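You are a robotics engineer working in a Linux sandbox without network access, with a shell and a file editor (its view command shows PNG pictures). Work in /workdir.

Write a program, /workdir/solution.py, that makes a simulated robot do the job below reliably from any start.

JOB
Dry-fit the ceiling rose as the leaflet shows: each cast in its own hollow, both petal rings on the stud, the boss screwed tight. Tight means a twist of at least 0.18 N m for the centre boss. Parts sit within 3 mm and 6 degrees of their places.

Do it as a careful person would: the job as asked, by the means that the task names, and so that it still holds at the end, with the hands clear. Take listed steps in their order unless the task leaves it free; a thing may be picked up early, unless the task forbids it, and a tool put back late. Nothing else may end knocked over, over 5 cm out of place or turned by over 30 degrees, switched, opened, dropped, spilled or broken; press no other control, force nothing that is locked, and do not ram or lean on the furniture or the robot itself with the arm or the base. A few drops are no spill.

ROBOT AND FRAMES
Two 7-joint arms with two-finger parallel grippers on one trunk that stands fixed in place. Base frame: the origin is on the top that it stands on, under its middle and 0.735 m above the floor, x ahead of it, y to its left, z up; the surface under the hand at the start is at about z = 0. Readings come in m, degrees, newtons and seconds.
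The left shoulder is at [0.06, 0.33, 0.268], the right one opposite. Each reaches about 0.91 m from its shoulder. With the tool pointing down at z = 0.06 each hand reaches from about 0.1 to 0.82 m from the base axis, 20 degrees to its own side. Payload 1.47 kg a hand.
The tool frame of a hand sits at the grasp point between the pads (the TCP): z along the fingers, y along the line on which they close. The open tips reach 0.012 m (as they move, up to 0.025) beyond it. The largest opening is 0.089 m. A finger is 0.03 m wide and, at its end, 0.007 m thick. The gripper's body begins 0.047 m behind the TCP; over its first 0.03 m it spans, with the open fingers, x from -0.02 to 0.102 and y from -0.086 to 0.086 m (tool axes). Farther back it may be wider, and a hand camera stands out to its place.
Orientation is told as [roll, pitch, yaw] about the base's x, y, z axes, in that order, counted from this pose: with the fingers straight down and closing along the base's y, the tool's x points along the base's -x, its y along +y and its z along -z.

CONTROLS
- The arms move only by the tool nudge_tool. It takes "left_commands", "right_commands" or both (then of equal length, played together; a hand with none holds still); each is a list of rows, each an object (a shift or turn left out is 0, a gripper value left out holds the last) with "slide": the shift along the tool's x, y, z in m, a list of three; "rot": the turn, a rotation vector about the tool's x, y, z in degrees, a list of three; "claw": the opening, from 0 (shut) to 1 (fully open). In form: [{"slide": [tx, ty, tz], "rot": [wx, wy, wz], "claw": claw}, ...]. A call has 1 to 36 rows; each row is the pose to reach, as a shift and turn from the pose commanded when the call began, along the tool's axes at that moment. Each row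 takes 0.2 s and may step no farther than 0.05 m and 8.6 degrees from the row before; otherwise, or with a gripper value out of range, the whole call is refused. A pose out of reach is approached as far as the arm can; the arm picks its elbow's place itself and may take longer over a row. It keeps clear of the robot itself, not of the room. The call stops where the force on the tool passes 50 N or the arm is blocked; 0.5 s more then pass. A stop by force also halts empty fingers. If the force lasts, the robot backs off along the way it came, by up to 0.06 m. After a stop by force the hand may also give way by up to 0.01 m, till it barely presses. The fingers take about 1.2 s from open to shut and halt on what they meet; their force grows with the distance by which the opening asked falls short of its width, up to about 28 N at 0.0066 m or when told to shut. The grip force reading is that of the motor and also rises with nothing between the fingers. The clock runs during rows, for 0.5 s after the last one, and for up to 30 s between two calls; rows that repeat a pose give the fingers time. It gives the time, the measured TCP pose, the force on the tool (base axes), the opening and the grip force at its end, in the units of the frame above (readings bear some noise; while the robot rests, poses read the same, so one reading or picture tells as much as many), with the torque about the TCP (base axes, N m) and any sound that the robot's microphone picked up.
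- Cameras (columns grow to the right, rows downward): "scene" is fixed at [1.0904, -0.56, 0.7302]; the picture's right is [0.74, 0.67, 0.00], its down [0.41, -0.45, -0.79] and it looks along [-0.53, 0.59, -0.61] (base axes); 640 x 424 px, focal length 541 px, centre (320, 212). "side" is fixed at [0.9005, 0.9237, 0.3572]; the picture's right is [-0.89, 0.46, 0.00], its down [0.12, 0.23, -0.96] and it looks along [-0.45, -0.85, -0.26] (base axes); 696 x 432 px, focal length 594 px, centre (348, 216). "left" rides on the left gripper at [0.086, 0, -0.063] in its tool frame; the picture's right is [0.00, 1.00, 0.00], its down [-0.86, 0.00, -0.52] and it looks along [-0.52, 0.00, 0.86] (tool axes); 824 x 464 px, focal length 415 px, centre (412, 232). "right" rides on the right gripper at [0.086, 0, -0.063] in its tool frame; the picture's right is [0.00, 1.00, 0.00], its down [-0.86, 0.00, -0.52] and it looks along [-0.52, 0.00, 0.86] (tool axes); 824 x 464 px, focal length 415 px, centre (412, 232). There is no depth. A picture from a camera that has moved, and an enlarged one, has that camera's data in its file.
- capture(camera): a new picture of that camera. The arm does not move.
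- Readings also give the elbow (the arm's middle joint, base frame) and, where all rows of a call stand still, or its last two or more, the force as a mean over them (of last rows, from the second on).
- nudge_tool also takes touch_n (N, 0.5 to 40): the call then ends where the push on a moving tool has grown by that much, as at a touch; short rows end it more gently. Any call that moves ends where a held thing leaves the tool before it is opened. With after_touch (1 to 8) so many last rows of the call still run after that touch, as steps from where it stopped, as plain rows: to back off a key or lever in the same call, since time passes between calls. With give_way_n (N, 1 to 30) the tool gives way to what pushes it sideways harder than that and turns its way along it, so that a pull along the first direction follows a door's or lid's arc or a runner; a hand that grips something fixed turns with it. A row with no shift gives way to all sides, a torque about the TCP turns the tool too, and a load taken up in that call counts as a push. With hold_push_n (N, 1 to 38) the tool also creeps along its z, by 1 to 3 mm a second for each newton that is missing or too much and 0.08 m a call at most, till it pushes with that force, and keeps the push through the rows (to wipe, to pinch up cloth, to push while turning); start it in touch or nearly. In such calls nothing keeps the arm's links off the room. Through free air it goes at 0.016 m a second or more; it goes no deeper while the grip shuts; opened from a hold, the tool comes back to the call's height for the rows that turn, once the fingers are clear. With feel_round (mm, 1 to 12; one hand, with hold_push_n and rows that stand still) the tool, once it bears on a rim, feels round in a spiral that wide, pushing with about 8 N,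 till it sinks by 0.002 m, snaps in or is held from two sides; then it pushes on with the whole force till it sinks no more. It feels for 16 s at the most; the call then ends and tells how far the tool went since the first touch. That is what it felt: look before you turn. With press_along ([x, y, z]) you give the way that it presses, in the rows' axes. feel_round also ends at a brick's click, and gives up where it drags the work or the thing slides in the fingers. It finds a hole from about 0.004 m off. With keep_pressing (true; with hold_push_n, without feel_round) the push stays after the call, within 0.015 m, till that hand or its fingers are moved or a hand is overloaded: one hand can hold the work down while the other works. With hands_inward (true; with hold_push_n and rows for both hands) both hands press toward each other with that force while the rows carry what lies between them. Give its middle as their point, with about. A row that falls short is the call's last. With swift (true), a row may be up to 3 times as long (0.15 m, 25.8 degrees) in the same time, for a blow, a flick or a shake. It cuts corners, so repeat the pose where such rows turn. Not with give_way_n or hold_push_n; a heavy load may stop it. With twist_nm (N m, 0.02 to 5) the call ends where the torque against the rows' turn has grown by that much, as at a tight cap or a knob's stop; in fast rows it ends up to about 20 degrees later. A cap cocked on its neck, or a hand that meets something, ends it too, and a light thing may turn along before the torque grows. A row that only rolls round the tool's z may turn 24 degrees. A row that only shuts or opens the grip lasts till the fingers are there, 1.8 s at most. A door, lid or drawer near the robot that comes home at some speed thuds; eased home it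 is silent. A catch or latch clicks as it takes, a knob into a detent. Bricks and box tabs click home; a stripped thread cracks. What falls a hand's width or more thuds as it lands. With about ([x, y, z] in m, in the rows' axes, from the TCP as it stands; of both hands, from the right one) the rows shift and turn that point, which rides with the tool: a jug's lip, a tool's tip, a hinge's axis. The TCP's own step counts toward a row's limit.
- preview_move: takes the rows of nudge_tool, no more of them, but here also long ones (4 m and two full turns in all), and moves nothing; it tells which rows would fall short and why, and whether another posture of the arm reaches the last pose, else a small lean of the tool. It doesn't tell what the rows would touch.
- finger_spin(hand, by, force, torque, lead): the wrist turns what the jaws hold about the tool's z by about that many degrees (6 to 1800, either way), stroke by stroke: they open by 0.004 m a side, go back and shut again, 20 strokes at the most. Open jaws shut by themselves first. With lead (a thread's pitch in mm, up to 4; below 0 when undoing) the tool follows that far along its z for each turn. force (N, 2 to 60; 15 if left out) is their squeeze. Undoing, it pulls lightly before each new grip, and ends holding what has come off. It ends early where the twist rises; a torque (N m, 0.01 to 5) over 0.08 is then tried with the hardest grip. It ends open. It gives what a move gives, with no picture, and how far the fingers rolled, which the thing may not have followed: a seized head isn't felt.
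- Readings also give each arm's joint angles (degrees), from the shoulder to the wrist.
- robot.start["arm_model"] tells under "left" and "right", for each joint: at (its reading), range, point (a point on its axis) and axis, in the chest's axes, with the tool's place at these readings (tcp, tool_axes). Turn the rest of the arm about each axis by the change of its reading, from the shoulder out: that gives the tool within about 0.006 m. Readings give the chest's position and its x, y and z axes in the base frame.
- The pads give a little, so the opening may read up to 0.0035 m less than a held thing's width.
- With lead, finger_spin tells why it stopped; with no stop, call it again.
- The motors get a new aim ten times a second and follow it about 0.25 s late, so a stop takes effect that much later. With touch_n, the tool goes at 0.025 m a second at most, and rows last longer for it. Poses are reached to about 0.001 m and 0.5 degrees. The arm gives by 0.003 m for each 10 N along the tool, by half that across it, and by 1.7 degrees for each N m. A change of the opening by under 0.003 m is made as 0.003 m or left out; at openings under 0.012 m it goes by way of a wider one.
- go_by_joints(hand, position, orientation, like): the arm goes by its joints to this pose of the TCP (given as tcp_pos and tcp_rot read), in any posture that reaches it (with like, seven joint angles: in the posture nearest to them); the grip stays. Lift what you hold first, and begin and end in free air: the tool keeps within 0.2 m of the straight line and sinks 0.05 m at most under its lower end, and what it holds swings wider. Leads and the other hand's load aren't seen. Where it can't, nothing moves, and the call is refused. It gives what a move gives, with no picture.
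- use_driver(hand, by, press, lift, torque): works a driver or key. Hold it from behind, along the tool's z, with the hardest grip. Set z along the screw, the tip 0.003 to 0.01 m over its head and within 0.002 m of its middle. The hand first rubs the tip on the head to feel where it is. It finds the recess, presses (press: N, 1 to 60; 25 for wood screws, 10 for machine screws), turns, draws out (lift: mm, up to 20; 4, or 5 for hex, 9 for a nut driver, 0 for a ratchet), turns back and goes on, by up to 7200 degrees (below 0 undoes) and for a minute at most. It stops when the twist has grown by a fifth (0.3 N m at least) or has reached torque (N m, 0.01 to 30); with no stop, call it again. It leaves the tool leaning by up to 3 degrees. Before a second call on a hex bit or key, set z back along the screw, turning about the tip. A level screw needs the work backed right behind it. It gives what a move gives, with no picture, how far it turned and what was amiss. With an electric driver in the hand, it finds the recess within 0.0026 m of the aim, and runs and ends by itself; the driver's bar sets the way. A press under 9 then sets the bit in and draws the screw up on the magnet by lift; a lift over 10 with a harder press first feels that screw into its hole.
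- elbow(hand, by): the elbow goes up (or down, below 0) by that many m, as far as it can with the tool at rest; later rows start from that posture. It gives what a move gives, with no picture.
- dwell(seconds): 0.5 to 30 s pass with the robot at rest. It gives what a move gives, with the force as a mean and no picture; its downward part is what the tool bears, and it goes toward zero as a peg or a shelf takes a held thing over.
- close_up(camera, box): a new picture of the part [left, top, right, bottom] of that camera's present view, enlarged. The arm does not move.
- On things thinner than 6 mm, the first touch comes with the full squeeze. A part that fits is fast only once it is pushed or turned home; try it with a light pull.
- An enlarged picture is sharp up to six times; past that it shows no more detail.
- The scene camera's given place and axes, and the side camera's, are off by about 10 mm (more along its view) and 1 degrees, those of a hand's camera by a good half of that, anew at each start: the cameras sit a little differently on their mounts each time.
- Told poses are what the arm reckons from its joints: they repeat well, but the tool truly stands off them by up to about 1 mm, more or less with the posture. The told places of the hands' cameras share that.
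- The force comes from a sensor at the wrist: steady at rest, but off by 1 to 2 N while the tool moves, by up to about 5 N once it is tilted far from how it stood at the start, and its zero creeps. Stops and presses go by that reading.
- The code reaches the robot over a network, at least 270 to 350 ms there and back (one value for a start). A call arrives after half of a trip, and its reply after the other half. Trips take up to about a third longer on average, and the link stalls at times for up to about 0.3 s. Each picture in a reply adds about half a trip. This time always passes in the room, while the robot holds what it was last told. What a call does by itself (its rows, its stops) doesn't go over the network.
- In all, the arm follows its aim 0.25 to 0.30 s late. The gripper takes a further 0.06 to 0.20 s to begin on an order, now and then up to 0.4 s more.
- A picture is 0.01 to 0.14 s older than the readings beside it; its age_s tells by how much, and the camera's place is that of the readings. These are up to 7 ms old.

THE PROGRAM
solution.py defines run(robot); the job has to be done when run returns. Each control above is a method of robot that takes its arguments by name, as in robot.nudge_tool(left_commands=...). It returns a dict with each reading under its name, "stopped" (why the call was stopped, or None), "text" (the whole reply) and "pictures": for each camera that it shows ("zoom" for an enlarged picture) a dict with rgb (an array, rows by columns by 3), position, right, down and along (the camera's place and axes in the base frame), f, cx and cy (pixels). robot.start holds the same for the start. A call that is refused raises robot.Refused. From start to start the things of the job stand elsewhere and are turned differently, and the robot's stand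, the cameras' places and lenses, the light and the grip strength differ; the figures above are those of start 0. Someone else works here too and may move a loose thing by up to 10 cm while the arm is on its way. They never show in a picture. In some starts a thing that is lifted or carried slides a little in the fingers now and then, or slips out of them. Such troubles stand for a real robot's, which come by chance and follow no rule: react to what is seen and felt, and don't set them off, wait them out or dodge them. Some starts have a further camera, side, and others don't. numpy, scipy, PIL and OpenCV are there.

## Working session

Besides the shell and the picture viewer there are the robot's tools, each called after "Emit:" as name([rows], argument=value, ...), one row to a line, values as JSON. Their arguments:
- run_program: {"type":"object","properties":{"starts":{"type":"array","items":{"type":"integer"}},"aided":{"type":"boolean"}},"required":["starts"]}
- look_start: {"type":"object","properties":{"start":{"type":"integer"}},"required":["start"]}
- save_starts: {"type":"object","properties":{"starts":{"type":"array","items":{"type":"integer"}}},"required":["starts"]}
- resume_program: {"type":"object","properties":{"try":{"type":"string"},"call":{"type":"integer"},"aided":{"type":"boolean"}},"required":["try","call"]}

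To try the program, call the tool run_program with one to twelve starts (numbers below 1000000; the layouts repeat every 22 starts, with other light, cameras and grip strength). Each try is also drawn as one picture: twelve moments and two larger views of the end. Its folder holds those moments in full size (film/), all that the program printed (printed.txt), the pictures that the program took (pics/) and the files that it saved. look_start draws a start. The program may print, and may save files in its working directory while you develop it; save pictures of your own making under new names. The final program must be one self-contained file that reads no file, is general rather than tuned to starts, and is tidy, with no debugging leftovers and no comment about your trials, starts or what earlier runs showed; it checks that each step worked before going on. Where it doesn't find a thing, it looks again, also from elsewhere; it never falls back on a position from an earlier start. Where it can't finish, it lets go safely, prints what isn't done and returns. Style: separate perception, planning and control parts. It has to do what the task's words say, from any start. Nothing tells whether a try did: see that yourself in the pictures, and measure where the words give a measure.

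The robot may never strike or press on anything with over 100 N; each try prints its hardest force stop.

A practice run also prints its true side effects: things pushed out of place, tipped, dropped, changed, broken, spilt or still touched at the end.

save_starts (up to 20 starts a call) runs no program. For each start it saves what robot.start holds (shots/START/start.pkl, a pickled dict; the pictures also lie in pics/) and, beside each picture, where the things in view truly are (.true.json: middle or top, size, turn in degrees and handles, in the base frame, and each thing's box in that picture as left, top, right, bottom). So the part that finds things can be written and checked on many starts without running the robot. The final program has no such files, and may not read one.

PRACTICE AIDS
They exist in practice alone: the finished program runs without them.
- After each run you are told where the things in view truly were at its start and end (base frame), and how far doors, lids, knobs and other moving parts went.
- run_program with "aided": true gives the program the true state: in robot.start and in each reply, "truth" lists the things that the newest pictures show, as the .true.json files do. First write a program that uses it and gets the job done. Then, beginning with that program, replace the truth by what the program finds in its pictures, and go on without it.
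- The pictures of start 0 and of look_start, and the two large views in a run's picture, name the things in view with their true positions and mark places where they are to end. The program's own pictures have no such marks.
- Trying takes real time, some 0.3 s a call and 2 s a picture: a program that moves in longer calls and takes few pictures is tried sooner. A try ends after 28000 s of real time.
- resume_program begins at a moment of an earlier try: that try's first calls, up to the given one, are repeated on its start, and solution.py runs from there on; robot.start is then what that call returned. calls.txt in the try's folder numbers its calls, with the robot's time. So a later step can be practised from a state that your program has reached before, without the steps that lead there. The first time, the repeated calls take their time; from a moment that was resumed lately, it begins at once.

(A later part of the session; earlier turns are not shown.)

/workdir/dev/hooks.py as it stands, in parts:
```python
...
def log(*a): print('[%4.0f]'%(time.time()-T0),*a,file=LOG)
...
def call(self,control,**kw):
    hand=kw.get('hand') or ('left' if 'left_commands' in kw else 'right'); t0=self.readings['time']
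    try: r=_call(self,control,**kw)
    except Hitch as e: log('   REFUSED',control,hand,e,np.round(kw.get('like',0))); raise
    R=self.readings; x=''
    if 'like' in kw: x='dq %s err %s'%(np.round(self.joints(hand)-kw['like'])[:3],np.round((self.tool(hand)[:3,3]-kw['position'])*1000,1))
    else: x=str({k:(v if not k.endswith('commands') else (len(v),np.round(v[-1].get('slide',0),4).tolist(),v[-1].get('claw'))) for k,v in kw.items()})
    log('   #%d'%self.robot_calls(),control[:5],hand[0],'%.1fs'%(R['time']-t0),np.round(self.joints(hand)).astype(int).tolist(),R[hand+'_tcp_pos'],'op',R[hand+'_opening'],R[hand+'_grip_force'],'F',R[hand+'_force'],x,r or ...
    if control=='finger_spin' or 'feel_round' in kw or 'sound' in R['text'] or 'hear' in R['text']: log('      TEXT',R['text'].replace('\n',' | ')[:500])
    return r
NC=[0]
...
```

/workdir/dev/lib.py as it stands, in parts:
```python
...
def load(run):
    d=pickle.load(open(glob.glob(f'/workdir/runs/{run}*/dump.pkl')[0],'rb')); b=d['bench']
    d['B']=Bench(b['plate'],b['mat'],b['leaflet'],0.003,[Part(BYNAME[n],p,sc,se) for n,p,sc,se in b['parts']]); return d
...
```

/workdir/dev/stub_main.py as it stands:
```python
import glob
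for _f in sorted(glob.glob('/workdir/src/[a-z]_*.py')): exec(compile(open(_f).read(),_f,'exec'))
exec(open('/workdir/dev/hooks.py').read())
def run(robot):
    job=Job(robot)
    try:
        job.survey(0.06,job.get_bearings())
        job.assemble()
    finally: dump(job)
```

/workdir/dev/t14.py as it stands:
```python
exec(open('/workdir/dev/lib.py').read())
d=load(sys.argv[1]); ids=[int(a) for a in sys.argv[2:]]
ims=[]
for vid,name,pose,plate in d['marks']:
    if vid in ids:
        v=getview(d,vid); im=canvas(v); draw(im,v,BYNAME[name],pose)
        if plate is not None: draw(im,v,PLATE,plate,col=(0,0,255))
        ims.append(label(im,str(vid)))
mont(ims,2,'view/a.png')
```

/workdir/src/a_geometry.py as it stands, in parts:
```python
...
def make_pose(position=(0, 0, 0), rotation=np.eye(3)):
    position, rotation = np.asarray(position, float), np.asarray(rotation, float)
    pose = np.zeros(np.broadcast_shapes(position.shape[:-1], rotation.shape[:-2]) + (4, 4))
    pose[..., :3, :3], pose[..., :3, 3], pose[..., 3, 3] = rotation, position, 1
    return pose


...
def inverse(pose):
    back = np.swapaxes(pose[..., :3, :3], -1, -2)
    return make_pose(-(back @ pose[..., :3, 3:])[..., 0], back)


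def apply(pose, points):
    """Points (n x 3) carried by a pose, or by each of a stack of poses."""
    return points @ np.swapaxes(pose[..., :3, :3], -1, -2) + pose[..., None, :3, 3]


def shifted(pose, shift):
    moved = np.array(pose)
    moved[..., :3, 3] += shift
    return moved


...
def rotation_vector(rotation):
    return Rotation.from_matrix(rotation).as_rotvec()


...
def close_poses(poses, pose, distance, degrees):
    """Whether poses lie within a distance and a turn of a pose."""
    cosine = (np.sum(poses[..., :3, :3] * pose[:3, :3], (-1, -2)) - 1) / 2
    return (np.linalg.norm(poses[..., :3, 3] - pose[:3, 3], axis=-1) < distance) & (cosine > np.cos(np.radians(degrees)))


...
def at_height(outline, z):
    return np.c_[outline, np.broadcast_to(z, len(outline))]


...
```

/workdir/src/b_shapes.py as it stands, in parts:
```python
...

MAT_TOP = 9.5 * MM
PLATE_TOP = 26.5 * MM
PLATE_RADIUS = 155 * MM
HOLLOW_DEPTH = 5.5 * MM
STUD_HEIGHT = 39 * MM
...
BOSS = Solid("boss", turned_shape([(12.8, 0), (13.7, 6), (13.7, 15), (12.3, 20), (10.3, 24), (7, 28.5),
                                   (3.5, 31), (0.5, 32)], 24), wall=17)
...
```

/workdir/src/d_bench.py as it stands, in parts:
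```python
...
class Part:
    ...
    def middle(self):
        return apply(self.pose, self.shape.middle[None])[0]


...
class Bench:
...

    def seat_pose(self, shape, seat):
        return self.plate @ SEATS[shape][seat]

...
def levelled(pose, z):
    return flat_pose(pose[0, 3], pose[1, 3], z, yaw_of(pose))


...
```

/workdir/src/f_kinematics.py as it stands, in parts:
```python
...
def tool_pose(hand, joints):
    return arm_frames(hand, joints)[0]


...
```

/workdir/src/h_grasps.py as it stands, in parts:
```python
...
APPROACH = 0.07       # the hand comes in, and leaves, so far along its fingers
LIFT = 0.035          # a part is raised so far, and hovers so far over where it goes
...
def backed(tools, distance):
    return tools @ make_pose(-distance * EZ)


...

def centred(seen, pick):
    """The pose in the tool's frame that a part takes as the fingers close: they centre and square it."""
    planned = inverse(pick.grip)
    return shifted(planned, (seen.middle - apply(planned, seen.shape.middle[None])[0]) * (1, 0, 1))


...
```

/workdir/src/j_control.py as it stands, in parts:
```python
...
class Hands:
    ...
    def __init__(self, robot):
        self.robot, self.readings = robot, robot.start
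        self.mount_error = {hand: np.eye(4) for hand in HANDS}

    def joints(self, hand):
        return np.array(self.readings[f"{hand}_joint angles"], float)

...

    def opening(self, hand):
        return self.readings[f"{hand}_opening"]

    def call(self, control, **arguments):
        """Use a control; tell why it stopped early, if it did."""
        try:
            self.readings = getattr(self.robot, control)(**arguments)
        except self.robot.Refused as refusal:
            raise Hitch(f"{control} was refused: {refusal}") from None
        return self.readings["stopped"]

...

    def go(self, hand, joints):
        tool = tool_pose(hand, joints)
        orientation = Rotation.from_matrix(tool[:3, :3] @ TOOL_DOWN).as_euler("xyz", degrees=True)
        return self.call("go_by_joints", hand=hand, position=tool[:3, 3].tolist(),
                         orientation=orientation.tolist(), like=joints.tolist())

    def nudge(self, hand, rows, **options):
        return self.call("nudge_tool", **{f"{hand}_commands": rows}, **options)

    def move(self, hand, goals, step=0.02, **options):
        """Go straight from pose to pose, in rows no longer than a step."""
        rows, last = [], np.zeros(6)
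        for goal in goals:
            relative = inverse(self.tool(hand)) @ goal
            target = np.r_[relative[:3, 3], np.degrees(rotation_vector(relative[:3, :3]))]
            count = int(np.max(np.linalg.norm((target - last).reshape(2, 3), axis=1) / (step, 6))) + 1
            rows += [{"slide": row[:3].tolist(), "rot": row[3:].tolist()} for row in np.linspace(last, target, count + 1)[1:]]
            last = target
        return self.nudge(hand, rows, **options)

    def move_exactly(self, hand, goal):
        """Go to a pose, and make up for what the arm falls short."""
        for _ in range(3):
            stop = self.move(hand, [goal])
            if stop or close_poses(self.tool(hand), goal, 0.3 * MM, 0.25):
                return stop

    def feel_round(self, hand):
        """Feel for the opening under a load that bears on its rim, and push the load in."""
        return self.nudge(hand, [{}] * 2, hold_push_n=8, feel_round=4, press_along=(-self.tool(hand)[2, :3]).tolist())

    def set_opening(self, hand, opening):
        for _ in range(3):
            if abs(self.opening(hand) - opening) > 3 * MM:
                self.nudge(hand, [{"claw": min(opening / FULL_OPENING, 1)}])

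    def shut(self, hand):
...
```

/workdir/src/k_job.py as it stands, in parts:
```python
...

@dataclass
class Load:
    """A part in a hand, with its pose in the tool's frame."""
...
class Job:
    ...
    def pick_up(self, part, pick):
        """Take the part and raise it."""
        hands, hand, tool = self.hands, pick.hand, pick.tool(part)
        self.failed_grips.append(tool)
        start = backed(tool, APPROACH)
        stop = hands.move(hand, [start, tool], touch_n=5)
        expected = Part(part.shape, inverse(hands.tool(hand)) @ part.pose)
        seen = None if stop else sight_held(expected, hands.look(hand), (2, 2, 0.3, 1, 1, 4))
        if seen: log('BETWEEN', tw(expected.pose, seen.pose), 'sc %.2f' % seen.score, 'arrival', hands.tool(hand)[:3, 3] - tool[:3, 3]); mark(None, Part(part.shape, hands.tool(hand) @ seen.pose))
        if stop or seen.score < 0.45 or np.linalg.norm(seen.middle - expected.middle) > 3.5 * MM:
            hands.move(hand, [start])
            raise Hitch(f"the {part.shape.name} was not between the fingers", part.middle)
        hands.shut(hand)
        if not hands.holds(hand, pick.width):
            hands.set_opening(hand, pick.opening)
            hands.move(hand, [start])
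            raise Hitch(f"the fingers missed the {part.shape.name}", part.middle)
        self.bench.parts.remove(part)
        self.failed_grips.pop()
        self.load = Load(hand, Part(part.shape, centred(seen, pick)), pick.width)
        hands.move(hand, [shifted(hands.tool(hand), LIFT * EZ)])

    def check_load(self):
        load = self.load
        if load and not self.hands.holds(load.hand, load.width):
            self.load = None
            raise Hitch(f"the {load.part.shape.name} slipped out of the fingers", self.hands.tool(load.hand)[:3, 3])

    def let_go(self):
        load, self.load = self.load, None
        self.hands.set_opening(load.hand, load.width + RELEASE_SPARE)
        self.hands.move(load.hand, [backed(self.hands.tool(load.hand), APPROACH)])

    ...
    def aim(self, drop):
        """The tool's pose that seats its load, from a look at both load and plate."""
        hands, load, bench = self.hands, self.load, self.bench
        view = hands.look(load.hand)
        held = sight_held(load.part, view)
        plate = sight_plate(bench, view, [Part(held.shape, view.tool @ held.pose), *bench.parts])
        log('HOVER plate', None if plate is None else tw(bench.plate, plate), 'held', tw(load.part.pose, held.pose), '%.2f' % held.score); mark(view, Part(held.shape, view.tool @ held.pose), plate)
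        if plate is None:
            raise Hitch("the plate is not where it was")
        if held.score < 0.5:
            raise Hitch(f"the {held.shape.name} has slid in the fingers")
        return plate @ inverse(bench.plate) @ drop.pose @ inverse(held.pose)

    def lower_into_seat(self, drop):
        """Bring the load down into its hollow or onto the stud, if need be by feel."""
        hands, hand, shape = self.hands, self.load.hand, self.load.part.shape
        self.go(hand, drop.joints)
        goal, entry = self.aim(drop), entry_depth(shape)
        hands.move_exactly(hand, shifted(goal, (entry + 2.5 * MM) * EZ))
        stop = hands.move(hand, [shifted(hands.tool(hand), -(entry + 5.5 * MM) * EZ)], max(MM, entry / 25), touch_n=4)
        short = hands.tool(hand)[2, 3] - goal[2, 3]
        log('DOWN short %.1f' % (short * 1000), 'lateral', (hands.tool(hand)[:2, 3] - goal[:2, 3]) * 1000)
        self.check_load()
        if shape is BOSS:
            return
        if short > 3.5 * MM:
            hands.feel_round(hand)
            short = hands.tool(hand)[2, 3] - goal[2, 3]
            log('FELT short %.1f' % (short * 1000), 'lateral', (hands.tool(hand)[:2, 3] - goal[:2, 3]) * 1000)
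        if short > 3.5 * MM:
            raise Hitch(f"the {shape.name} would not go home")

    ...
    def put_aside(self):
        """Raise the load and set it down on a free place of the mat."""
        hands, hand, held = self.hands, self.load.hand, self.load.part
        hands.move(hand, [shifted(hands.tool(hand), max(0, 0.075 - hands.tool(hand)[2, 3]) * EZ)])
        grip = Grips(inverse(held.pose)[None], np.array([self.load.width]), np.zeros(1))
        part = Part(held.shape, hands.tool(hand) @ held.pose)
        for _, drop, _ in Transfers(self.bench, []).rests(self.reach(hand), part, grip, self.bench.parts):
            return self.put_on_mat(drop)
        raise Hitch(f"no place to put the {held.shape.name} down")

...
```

```bash
cd /workdir; python - <<'EOF'
p='src/b_shapes.py'; s=open(p).read()
s=s.replace('MAT_TOP = 9.5 * MM','MAT_TOP = 9 * MM').replace('PLATE_TOP = 26.5 * MM','PLATE_TOP = 26 * MM').replace('HOLLOW_DEPTH = 5.5 * MM','HOLLOW_DEPTH = 5 * MM')
open(p,'w').write(s)

p='src/j_control.py'; s=open(p).read()
i=s.index('    def go(self'); j=s.index('    def set_opening')
s=s[:i]+'''    def go(self, hand, joints):
        self.aims[hand] = tool = tool_pose(hand, joints)
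        orientation = Rotation.from_matrix(tool[:3, :3] @ TOOL_DOWN).as_euler("xyz", degrees=True)
        return self.call("go_by_joints", hand=hand, position=tool[:3, 3].tolist(),
                         orientation=orientation.tolist(), like=joints.tolist())

    def nudge(self, hand, rows, **options):
        return self.call("nudge_tool", **{f"{hand}_commands": rows}, **options)

    def move(self, hand, goals, step=0.02, **options):
        """Go straight from pose to pose, in rows no longer than a step."""
        start, path = self.aim(hand), np.zeros((1, 6))
        for goal in goals:
            relative = inverse(start) @ goal
            target = np.r_[relative[:3, 3], np.degrees(rotation_vector(relative[:3, :3]))]
            count = int(np.max(np.linalg.norm((target - path[-1]).reshape(2, 3), axis=1) / (step, 6))) + 1
            path = np.vstack([path, np.linspace(path[-1], target, count + 1)[1:]])
        stop = self.nudge(hand, [{"slide": row[:3].tolist(), "rot": row[3:].tolist()} for row in path[1:]], **options)
        passed = np.linspace(path[:-1], path[1:], 40).reshape(-1, 6) if stop else path[-1:]
        poses = start @ make_pose(passed[:, :3], Rotation.from_rotvec(passed[:, 3:], degrees=True).as_matrix())
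        self.aims[hand] = poses[np.linalg.norm(poses[:, :3, 3] - self.tool(hand)[:3, 3], axis=1).argmin()]
        return stop

    def shift(self, hand, shift, step=0.02, **options):
        return self.move(hand, [shifted(self.aim(hand), shift)], step, **options)

    def rub_round(self, hand, radius):
        """Press lightly on the load and lead it once round a small circle, so that it drops into an opening."""
        start = self.aim(hand)
        slides = at_height(arc(radius, np.arange(0, 361, 30)), 0) @ start[:3, :3]
        rows = [{"slide": slide.tolist()} for slide in slides] + [{}] * 3
        stop = self.nudge(hand, rows, hold_push_n=4, press_along=(-start[2, :3]).tolist())
        self.aims[hand] = shifted(start, (self.tool(hand)[2, 3] - start[2, 3] - 1.2 * MM) * EZ)
        return stop

'''+s[j:]
s=s.replace('''    def opening(self, hand):''','''    def aim(self, hand):
        """The pose last commanded, from which rows count. The tool stands a little off it at random."""
        tool = self.tool(hand)
        return self.aims[hand] if close_poses(self.aims[hand], tool, 2.5 * MM, 1.5) else tool

    def opening(self, hand):''')
s=s.replace('''for hand in HANDS}

    def joints''','''for hand in HANDS}
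        self.aims = {hand: self.tool(hand) for hand in HANDS}

    def joints''')
open(p,'w').write(s)

p='src/d_bench.py'; s=open(p).read()
s=s.replace('''    def seat_pose(''','''    def move_plate(self, plate):
        motion = levelled(plate, PLATE_TOP) @ inverse(self.plate)
        self.plate = motion @ self.plate
        for part in self.parts:
            part.pose = part.pose if part.seat is None else motion @ part.pose

    def seat_pose(''')
open(p,'w').write(s)

p='src/h_grasps.py'; s=open(p).read()
i=s.index('def centred'); j=s.index('@dataclass\nclass Drop')
s=s[:i]+s[j:]
open(p,'w').write(s)

p='src/k_job.py'; s=open(p).read()
s=s.replace('''        self.load = Load(hand, Part(part.shape, centred(seen, pick)), pick.width)
        hands.move(hand, [shifted(hands.tool(hand), LIFT * EZ)])''','''        # The closing fingers centre the part and square it.
        offset = apply(inverse(hands.tool(hand)), part.middle[None]) - apply(inverse(pick.grip), part.shape.middle[None])
        self.load = Load(hand, Part(part.shape, shifted(inverse(pick.grip), offset[0] * (1, 0, 1))), pick.width)
        hands.shift(hand, LIFT * EZ)''')
s=s.replace('backed(self.hands.tool(load.hand), APPROACH)','backed(self.hands.aim(load.hand), APPROACH)')
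s=s.replace("hands.move(hand, [shifted(hands.tool(hand), max(0, 0.075 - hands.tool(hand)[2, 3]) * EZ)])","hands.shift(hand, max(0, 0.075 - hands.tool(hand)[2, 3]) * EZ)")
s=s.replace('''        return plate @ inverse(bench.plate) @ drop.pose @ inverse(held.pose)
''','''        goal = plate @ inverse(bench.plate) @ drop.pose @ inverse(held.pose)
        drop.pose = levelled(plate, PLATE_TOP) @ inverse(bench.plate) @ drop.pose
        bench.move_plate(plate)
        return goal
''')
i=s.index('        hands.move_exactly'); j=s.index('        if short > 3.5 * MM:\n            raise')
s=s[:i]+'''        goal = INJECT(goal)
        hands.move(hand, [shifted(goal, (entry + 4 * MM) * EZ)])
        hands.move(hand, [shifted(goal, -3 * MM * EZ)], max(MM, entry / 25), touch_n=4)
        short = hands.tool(hand)[2, 3] - goal[2, 3]
        log('DOWN short %.1f' % (short * 1000), 'lateral', (hands.tool(hand)[:2, 3] - goal[:2, 3]) * 1000)
        self.check_load()
        if shape is BOSS:
            return
        for radius in (0.8 * MM, 1.5 * MM, 2.2 * MM):
            if short > 2 * MM:
                hands.rub_round(hand, radius)
                short = hands.tool(hand)[2, 3] - goal[2, 3]
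                log('FELT short %.1f' % (short * 1000), 'lateral', (hands.tool(hand)[:2, 3] - goal[:2, 3]) * 1000)
'''+s[j:]
open(p,'w').write(s)
p='dev/hooks.py'; s=open(p).read()
s=s.replace("log('      TEXT',R['text'].replace('\\n',' | ')[:500])","log('      TEXT',' | '.join(l for l in R['text'].split('\\n') if not l.startswith(('left_','right_','chest','time'))))")
s+='''
RNG=np.random.default_rng(1); ERR=0
def INJECT(goal):
    if not ERR: return goal
    e=at_height(arc(ERR*MM,RNG.uniform(0,360,1)),0)[0]; log('INJECT',e*1000); return shifted(goal,e)
'''
open(p,'w').write(s)
EOF
cp dev/stub_main.py solution.py
cat > lg <<'EOF'
#!/bin/bash
grep -v '   #' runs/$1*/log.txt | grep -v "${2:-XXXX}" | cut -c1-200
EOF
chmod +x lg
```

```text
(no output)
```

Emit:
run_program(starts=[14], aided=true)

```text
start 14: the program ran to its end; ended at 754 s after 402 calls; force stops 0; side effects: rose border3 is still touched; picture: runs/017_start14/film.png
truly, at the start (base frame, m): broad leaf cast middle [0.6, 0.165, 0.019], turned -177.0 degrees; slim leaf cast middle [0.6, 0.302, 0.019], turned 177.0 degrees; flower cast middle [0.642, -0.493, 0.019], turned 105.0 degrees; beaded border cast middle [0.615, -0.334, 0.019], turned -178.0 degrees; broad leaf cast middle [0.6, 0.24, 0.019], turned 176.0 degrees; slim leaf cast middle [0.679, 0.235, 0.019], turned -78.0 degrees; flower cast middle [0.416, -0.457, 0.019], turned 138.0 degrees; beaded border cast middle [0.547, -0.335, 0.019], turned 179.0 degrees; broad leaf cast middle [0.49, 0.165, 0.019], turned 178.0 degrees; slim leaf cast middle [0.5, 0.302, 0.019], turned -176.0 degrees; flower cast middle [0.575, -0.457, 0.019], turned -171.0 degrees; beaded border cast middle [0.479, -0.335,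 0.019], turned -179.0 degrees; broad leaf cast middle [0.49, 0.24, 0.019], turned -175.0 degrees; slim leaf cast middle [0.311, 0.397, 0.011], turned -149.0 degrees; flower cast middle [0.347, -0.485, 0.019], turned 114.0 degrees; beaded border cast middle [0.339, -0.349, 0.019], turned 93.0 degrees
truly, at the end (base frame, m): broad leaf cast middle [0.491, 0.017, 0.031], turned 90.0 degrees; slim leaf cast middle [0.438, -0.009, 0.031], turned 135.0 degrees; flower cast middle [0.583, 0.033, 0.031], turned -135.0 degrees; beaded border cast middle [0.553, 0.145, 0.019], turned -120.0 degrees; broad leaf cast middle [0.491, -0.136, 0.031], turned -90.0 degrees; slim leaf cast middle [0.541, -0.111, 0.031], turned -46.0 degrees; flower cast middle [0.398, 0.033, 0.031], turned -164.0 degrees; beaded border cast middle [0.49, -0.185, 0.031], turned -90.0 degrees; broad leaf cast middle [0.567, -0.06, 0.031], turned 0.0 degrees; slim leaf cast middle [0.542, -0.008, 0.031], turned 45.0 degrees; flower cast middle [0.584, -0.152, 0.031], turned -166.0 degrees; beaded border cast middle [0.479, -0.335, 0.019], turned -179.0 degrees; broad leaf cast middle [0.414, -0.06, 0.031], turned -180.0 degrees; slim leaf cast middle [0.438, -0.111, 0.031], turned -135.0 degrees; flower cast middle [0.397, -0.152, 0.031], turned 44.0 degrees; beaded border cast middle [0.364, -0.061, 0.065], turned 180.0 degrees
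```

```bash
cd /workdir; ./lg 017 'PLAN\|SEEN\|TRUE\|BETWEEN'; cat runs/017*/printed.txt
```

```text
[  62] CHECK 44
[  78] HOVER plate [-0.3 -0.3 -0.6  0.3 -0.  -0. ] held [ 0.8  0.6 -0.1  0.1  0.  -0.8] 0.76
[  82] DOWN short 0.1 lateral [ 0.1771 -0.0556]
[  85] AFTER [ 0.7  0.5 -0.1 -0.3 -0.  -0.1] 0.75
[  85] CHECK 60
[  95] HOVER plate [-0.   0.  -0.2  0.1  0.1  0.1] held [ 0.6  0.5 -0.   0.1 -0.   0.1] 0.76
[  99] DOWN short 0.5 lateral [ 0.4156 -0.3415]
[ 101] AFTER [-0.  -0.1  0.2 -0.1 -0.1 -0.2] 0.65
[ 101] CHECK 74
[ 113] HOVER plate [ 0.1 -0.5 -0.4  0.   0.  -0. ] held [ 0.2 -0.3  0.   0.1 -0.  -0.3] 0.70
[ 117] DOWN short 0.2 lateral [0.1263 0.0011]
[ 119] AFTER [ 0.5 -0.4  0.5 -0.   0.  -0.2] 0.74
[ 119] CHECK 89
[ 131] HOVER plate [ 0.4 -0.2 -0.1  0.1 -0.1 -0. ] held [ 0.1 -0.8 -0.1  0.1  0.4 -0.9] 0.70
[ 135] DOWN short 0.1 lateral [ 0.4196 -0.6969]
[ 138] AFTER [ 0.1 -0.5  0.2 -0.1  0.   0.2] 0.60
[ 138] CHECK 103
[ 149] HOVER plate [-0.6  0.4  0.2  0.2  0.1  0. ] held [ 0.6  0.1 -0.  -0.  -0.2 -0.1] 0.66
[ 153] DOWN short 0.2 lateral [ 0.328  -0.1453]
[ 155] AFTER [-0.9  0.6  0.1 -0.1  0.  -0.1] 0.70
[ 155] CHECK 117
[ 165] HOVER plate [ 0.2  0.  -0.3  0.2 -0.   0. ] held [ 1.  -0.5 -0.   0.1 -0.1 -1.1] 0.78
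[ 169] DOWN short 0.4 lateral [ 0.4304 -0.2768]
[ 172] AFTER [-1.2  0.1  0.  -0.3 -0.   0.4] 0.78
[ 172] CHECK 131
[ 182] HOVER plate [ 0.4  0.2 -0.5  0.1  0.  -0.2] held [ 0.6 -0.3 -0.1 -0.1 -0.5 -1. ] 0.80
[ 186] DOWN short 0.5 lateral [0.2885 0.0332]
[ 188] AFTER [ 0.7  0.2  0.1 -0.1  0.1 -0.3] 0.83
[ 188] CHECK 145
[ 201] HOVER plate [-0.6  0.2  0.3  0.1 -0.1  0.3] held [ 2.5  0.9  0.  -0.2  0.1  0.6] 0.55
[ 205] DOWN short 7.7 lateral [ 0.6515 -0.5661]
[ 209] FELT short 7.6 lateral [ 0.4515 -0.6661]
[ 214] FELT short 7.6 lateral [ 0.3515 -0.6661]
[ 219] FELT short 3.1 lateral [ 0.3515 -1.4661]
[ 222] AFTER [-1.2  0.5  0.  -0.1  0.  -0.5] 0.64
[ 222] CHECK 163
[ 236] HOVER plate [-0.1 -0.8  0.4  0.1  0.  -0.2] held [-0.6  1.4 -0.1  0.  -0.2 -0.1] 0.72
[ 240] DOWN short -0.1 lateral [-0.1179  0.0594]
[ 243] AFTER [ 0.5  0.6 -0.4 -0.1  0.  -0.8] 0.83
[ 243] CHECK 178
[ 256] HOVER plate [ 0.4 -0.1 -0.   0.1  0.  -0. ] held [-1.   0.3 -0.   0.  -0.3 -0.1] 0.79
[ 260] DOWN short 0.1 lateral [0.0863 0.0963]
[ 263] AFTER [ 0.  -0.1 -0.2 -0.1 -0.   0.5] 0.90
[ 263] CHECK 192
[ 276] HOVER plate [-0.2  0.4  0.6  0.1  0.  -0. ] held [ 0.5 -0.7 -0.   0.  -0.2 -0.3] 0.80
[ 280] DOWN short -0.5 lateral [-0.1599 -0.1031]
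[ 282] AFTER [-0.5  0.5 -0.4 -0.1  0.   0.3] 0.75
[ 282] CHECK 206
[ 294] HOVER plate [-0.1  0.1  0.   0.2  0.  -0. ] held [-1.   0.5 -0.1  0.1 -0.1 -0. ] 0.79
[ 297] DOWN short 4.5 lateral [0.4593 0.1106]
[ 302] FELT short -0.5 lateral [0.3593 0.7106]
[ 305] AFTER [ 1.   0.3 -0.3 -0.1  0.   0.7] 0.85
[ 305] CHECK 222
[ 317] HOVER plate None held [ 0.5  0.9  0.1  0.3 -0.2 -0.1] 0.80
[ 317] HITCH the plate is not where it was
[ 332] CHECK 242
[ 347] HOVER plate None held [ 0.2  0.7 -0.1 -0.3  0.3  0.3] 0.84
[ 347] HITCH the plate is not where it was
[ 360] CHECK 264
[ 374] HOVER plate [-0.2 -0.   0.6  0.1 -0.1  0.2] held [ 0.3 -0.7  0.  -0.2 -0.1 -0.3] 0.86
[ 377] DOWN short -0.5 lateral [ 0.2693 -0.0331]
[ 380] AFTER [-0.6  0.2 -0.4 -0.   0.  -0.4] 0.91
[ 380] CHECK 279
[ 392] HOVER plate None held [-1.7  0.5  0.  -0.3 -0.  -0.4] 0.87
[ 392] HITCH the plate is not where it was
[ 404] CHECK 298
[ 416] HOVER plate None held [-0.3  0.3  0.1 -0.4  0.2 -0.2] 0.85
[ 416] HITCH the plate is not where it was
[ 428] CHECK 317
[ 440] HOVER plate None held [-0.4  0.7  0.1 -0.3  0.  -0.2] 0.87
[ 440] HITCH the plate is not where it was
[ 452] CHECK 336
[ 464] HOVER plate None held [-0.5 -0.1  0.  -0.1  0.2  0.1] 0.86
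[ 464] HITCH the plate is not where it was
[ 476] CHECK 355
[ 488] HOVER plate None held [-0.1 -0.2  0.  -0.2  0.1 -0. ] 0.87
[ 488] HITCH the plate is not where it was
[ 502] CHECK 374
[ 514] HOVER plate None held [-0.  -0.1  0.1 -0.3  0.1 -0.1] 0.87
[ 514] HITCH the plate is not where it was
[ 527] CHECK 393
[ 539] HOVER plate None held [-0.2 -0.2  0.  -0.2  0.2 -0.2] 0.86
[ 539] HITCH the plate is not where it was
```

```bash
cd /workdir; awk '/CHECK 145/,/CHECK 163/' runs/017_start14/log.txt | cut -c1-200; grep -B3 'HOVER' runs/017_start14/log.txt | grep view | awk '{print $5,$4}' | tr '\n' ' '
```

```text
[ 188] CHECK 145
[ 189] PLAN slim leaf [0.3107 0.3969 0.0117] tilt 6 sc 0.82 left tilts 6 0 seat 2 open 0.068
[ 189]    #146 nudge l 2.6s [31, 29, 4, 95, -2, 56, -102] [0.5516, 0.0013, 0.1234] op 0.0676 0.1 F [0.0, 0.0, 0.3] {'left_commands': (1, 0, np.float64(0.7666290868094702))} 
[ 191]    #147 go_by l 2.5s [-8, -27, -1, 165, -9, 45, -62] [0.3167, 0.3894, 0.1005] op 0.0676 0.1 F [0.0, 0.0, 0.2] dq [ 1. -0. -1.] err [-0.1  0.3 -0.1] 
[ 191]    #148 view 49 left 
[ 191] SEEN [-0.0001 -0.0006  0.0002] tilt 7.3 sc 0.89
[ 191] PLAN slim leaf [0.3106 0.3964 0.0119] tilt 7 sc 0.89 left tilts 7 0 seat 2 open 0.068
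[ 193]    #149 nudge l 4.6s [-12, -13, 1, 170, -16, 26, -56] [0.3118, 0.3938, 0.0316] op 0.0676 0.1 F [0.0, 0.0, 0.5] {'left_commands': (5, [0.0007, 0.0009, 0.0697], None), 'touch_n': 5} 
[ 195]    #150 view 50 left 
[ 195]       TRUE in tool slim leaf cast [-0.5 -0.6 20.8] yaw -89.4 tilt 0
[ 195] BETWEEN [ 0.2  0.2  0.1  0.3 -0.   2.2] sc 0.49 arrival [ 0.0001 -0.0003  0.0004]
[ 196]    #151 nudge l 2.8s [-12, -13, 1, 170, -16, 26, -56] [0.3119, 0.3938, 0.032] op 0.052 27.5 F [0.0, 0.0, 0.7] {'left_commands': (2, 0, 0)} 
[ 197]    #152 nudge l 1.3s [-10, -22, 0, 169, -13, 36, -60] [0.3118, 0.394, 0.0664] op 0.052 27.1 F [-0.1, 0.0, -0.3] {'left_commands': (2, [-0.0044, -0.0004, -0.0347], None)} 
[ 199]    #153 go_by l 3.7s [48, 29, 2, 99, -1, 52, 5] [0.4392, -0.1112, 0.1007] op 0.052 27.0 F [0.0, 0.1, 0.1] dq [-1.  0.  2.] err [0.5 0.3 0.1] 
[ 200]    #154 go_by l 1.3s [48, 31, 2, 99, -1, 50, 5] [0.4393, -0.1114, 0.0858] op 0.052 26.8 F [-0.2, 0.1, 0.2] dq [-1.  0.  2.] err [0.6 0.1 0.2] 
[ 201]    #155 view 51 left 
[ 201]       TRUE in tool slim leaf cast [-0.5 -0.1 21.8] yaw -90.1 tilt 7
[ 201] HOVER plate [-0.6  0.2  0.3  0.1 -0.1  0.3] held [ 2.5  0.9  0.  -0.2  0.1  0.6] 0.55
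[ 203]    #156 nudge l 2.6s [48, 32, 1, 101, -1, 47, 6] [0.4375, -0.1093, 0.0608] op 0.052 27.1 F [0.1, 0.0, 0.4] {'left_commands': (2, [-0.0024, -0.0004, 0.025], None)} 
[ 205]    #157 nudge l 2.1s [48, 33, 1, 101, -1, 47, 6] [0.4379, -0.1101, 0.0593] op 0.052 26.9 F [0.3, -0.4, 1.1] {'left_commands': (13, [0.0, 0.0001, 0.012], None), 'touch_n': 4} stopped in row 6 (l
[ 205] DOWN short 7.7 lateral [ 0.6515 -0.5661]
[ 209]    #158 nudge l 4.1s [48, 33, 1, 101, -1, 46, 6] [0.4377, -0.1102, 0.0592] op 0.052 27.3 F [0.2, -0.2, 4.2] {'left_commands': (16, 0, None), 'hold_push_n': 4, 'press_along': [0.0005080934313737
[ 209] FELT short 7.6 lateral [ 0.4515 -0.6661]
[ 214]    #159 nudge l 4.1s [48, 33, 2, 101, -1, 46, 6] [0.4376, -0.1102, 0.0592] op 0.052 27.1 F [0.5, -0.9, 4.0] {'left_commands': (16, 0, None), 'hold_push_n': 4, 'press_along': [0.0005080934313737
[ 214] FELT short 7.6 lateral [ 0.3515 -0.6661]
[ 219]    #160 nudge l 4.0s [48, 33, 2, 101, -2, 46, 6] [0.4376, -0.111, 0.0547] op 0.052 27.1 F [1.0, -2.5, 1.7] {'left_commands': (16, 0, None), 'hold_push_n': 4, 'press_along': [0.00050809343137374
[ 219] FELT short 3.1 lateral [ 0.3515 -1.4661]
[ 220]    #161 nudge l 1.3s [48, 33, 2, 101, -2, 46, 6] [0.4376, -0.1094, 0.0534] op 0.06 0.1 F [-0.1, -0.1, 0.2] {'left_commands': (1, 0, np.float64(0.6764374295377678))} 
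[ 221]    #162 nudge l 1.7s [48, 27, 2, 99, -1, 54, 6] [0.4367, -0.1098, 0.1242] op 0.06 0.1 F [-0.3, 0.4, 0.1] {'left_commands': (4, [0.0, 0.0, -0.07], None)} 
[ 221]    #163 view 52 left 
[ 222] AFTER [-1.2  0.5  0.  -0.1  0.  -0.5] 0.64
[ 222] CHECK 163
23 view 27 view 31 view 35 view 39 view 43 view 47 view 51 view 55 view 59 view 63 view 67 view 71 view 76 view 81 view 85 view 90 view 95 view 100 view 105 view 110 view 115 view 
```

```bash
cd /workdir; python dev/t14.py 017 49 50 51 67 71 81 90 68
```

```text
(no output)
```

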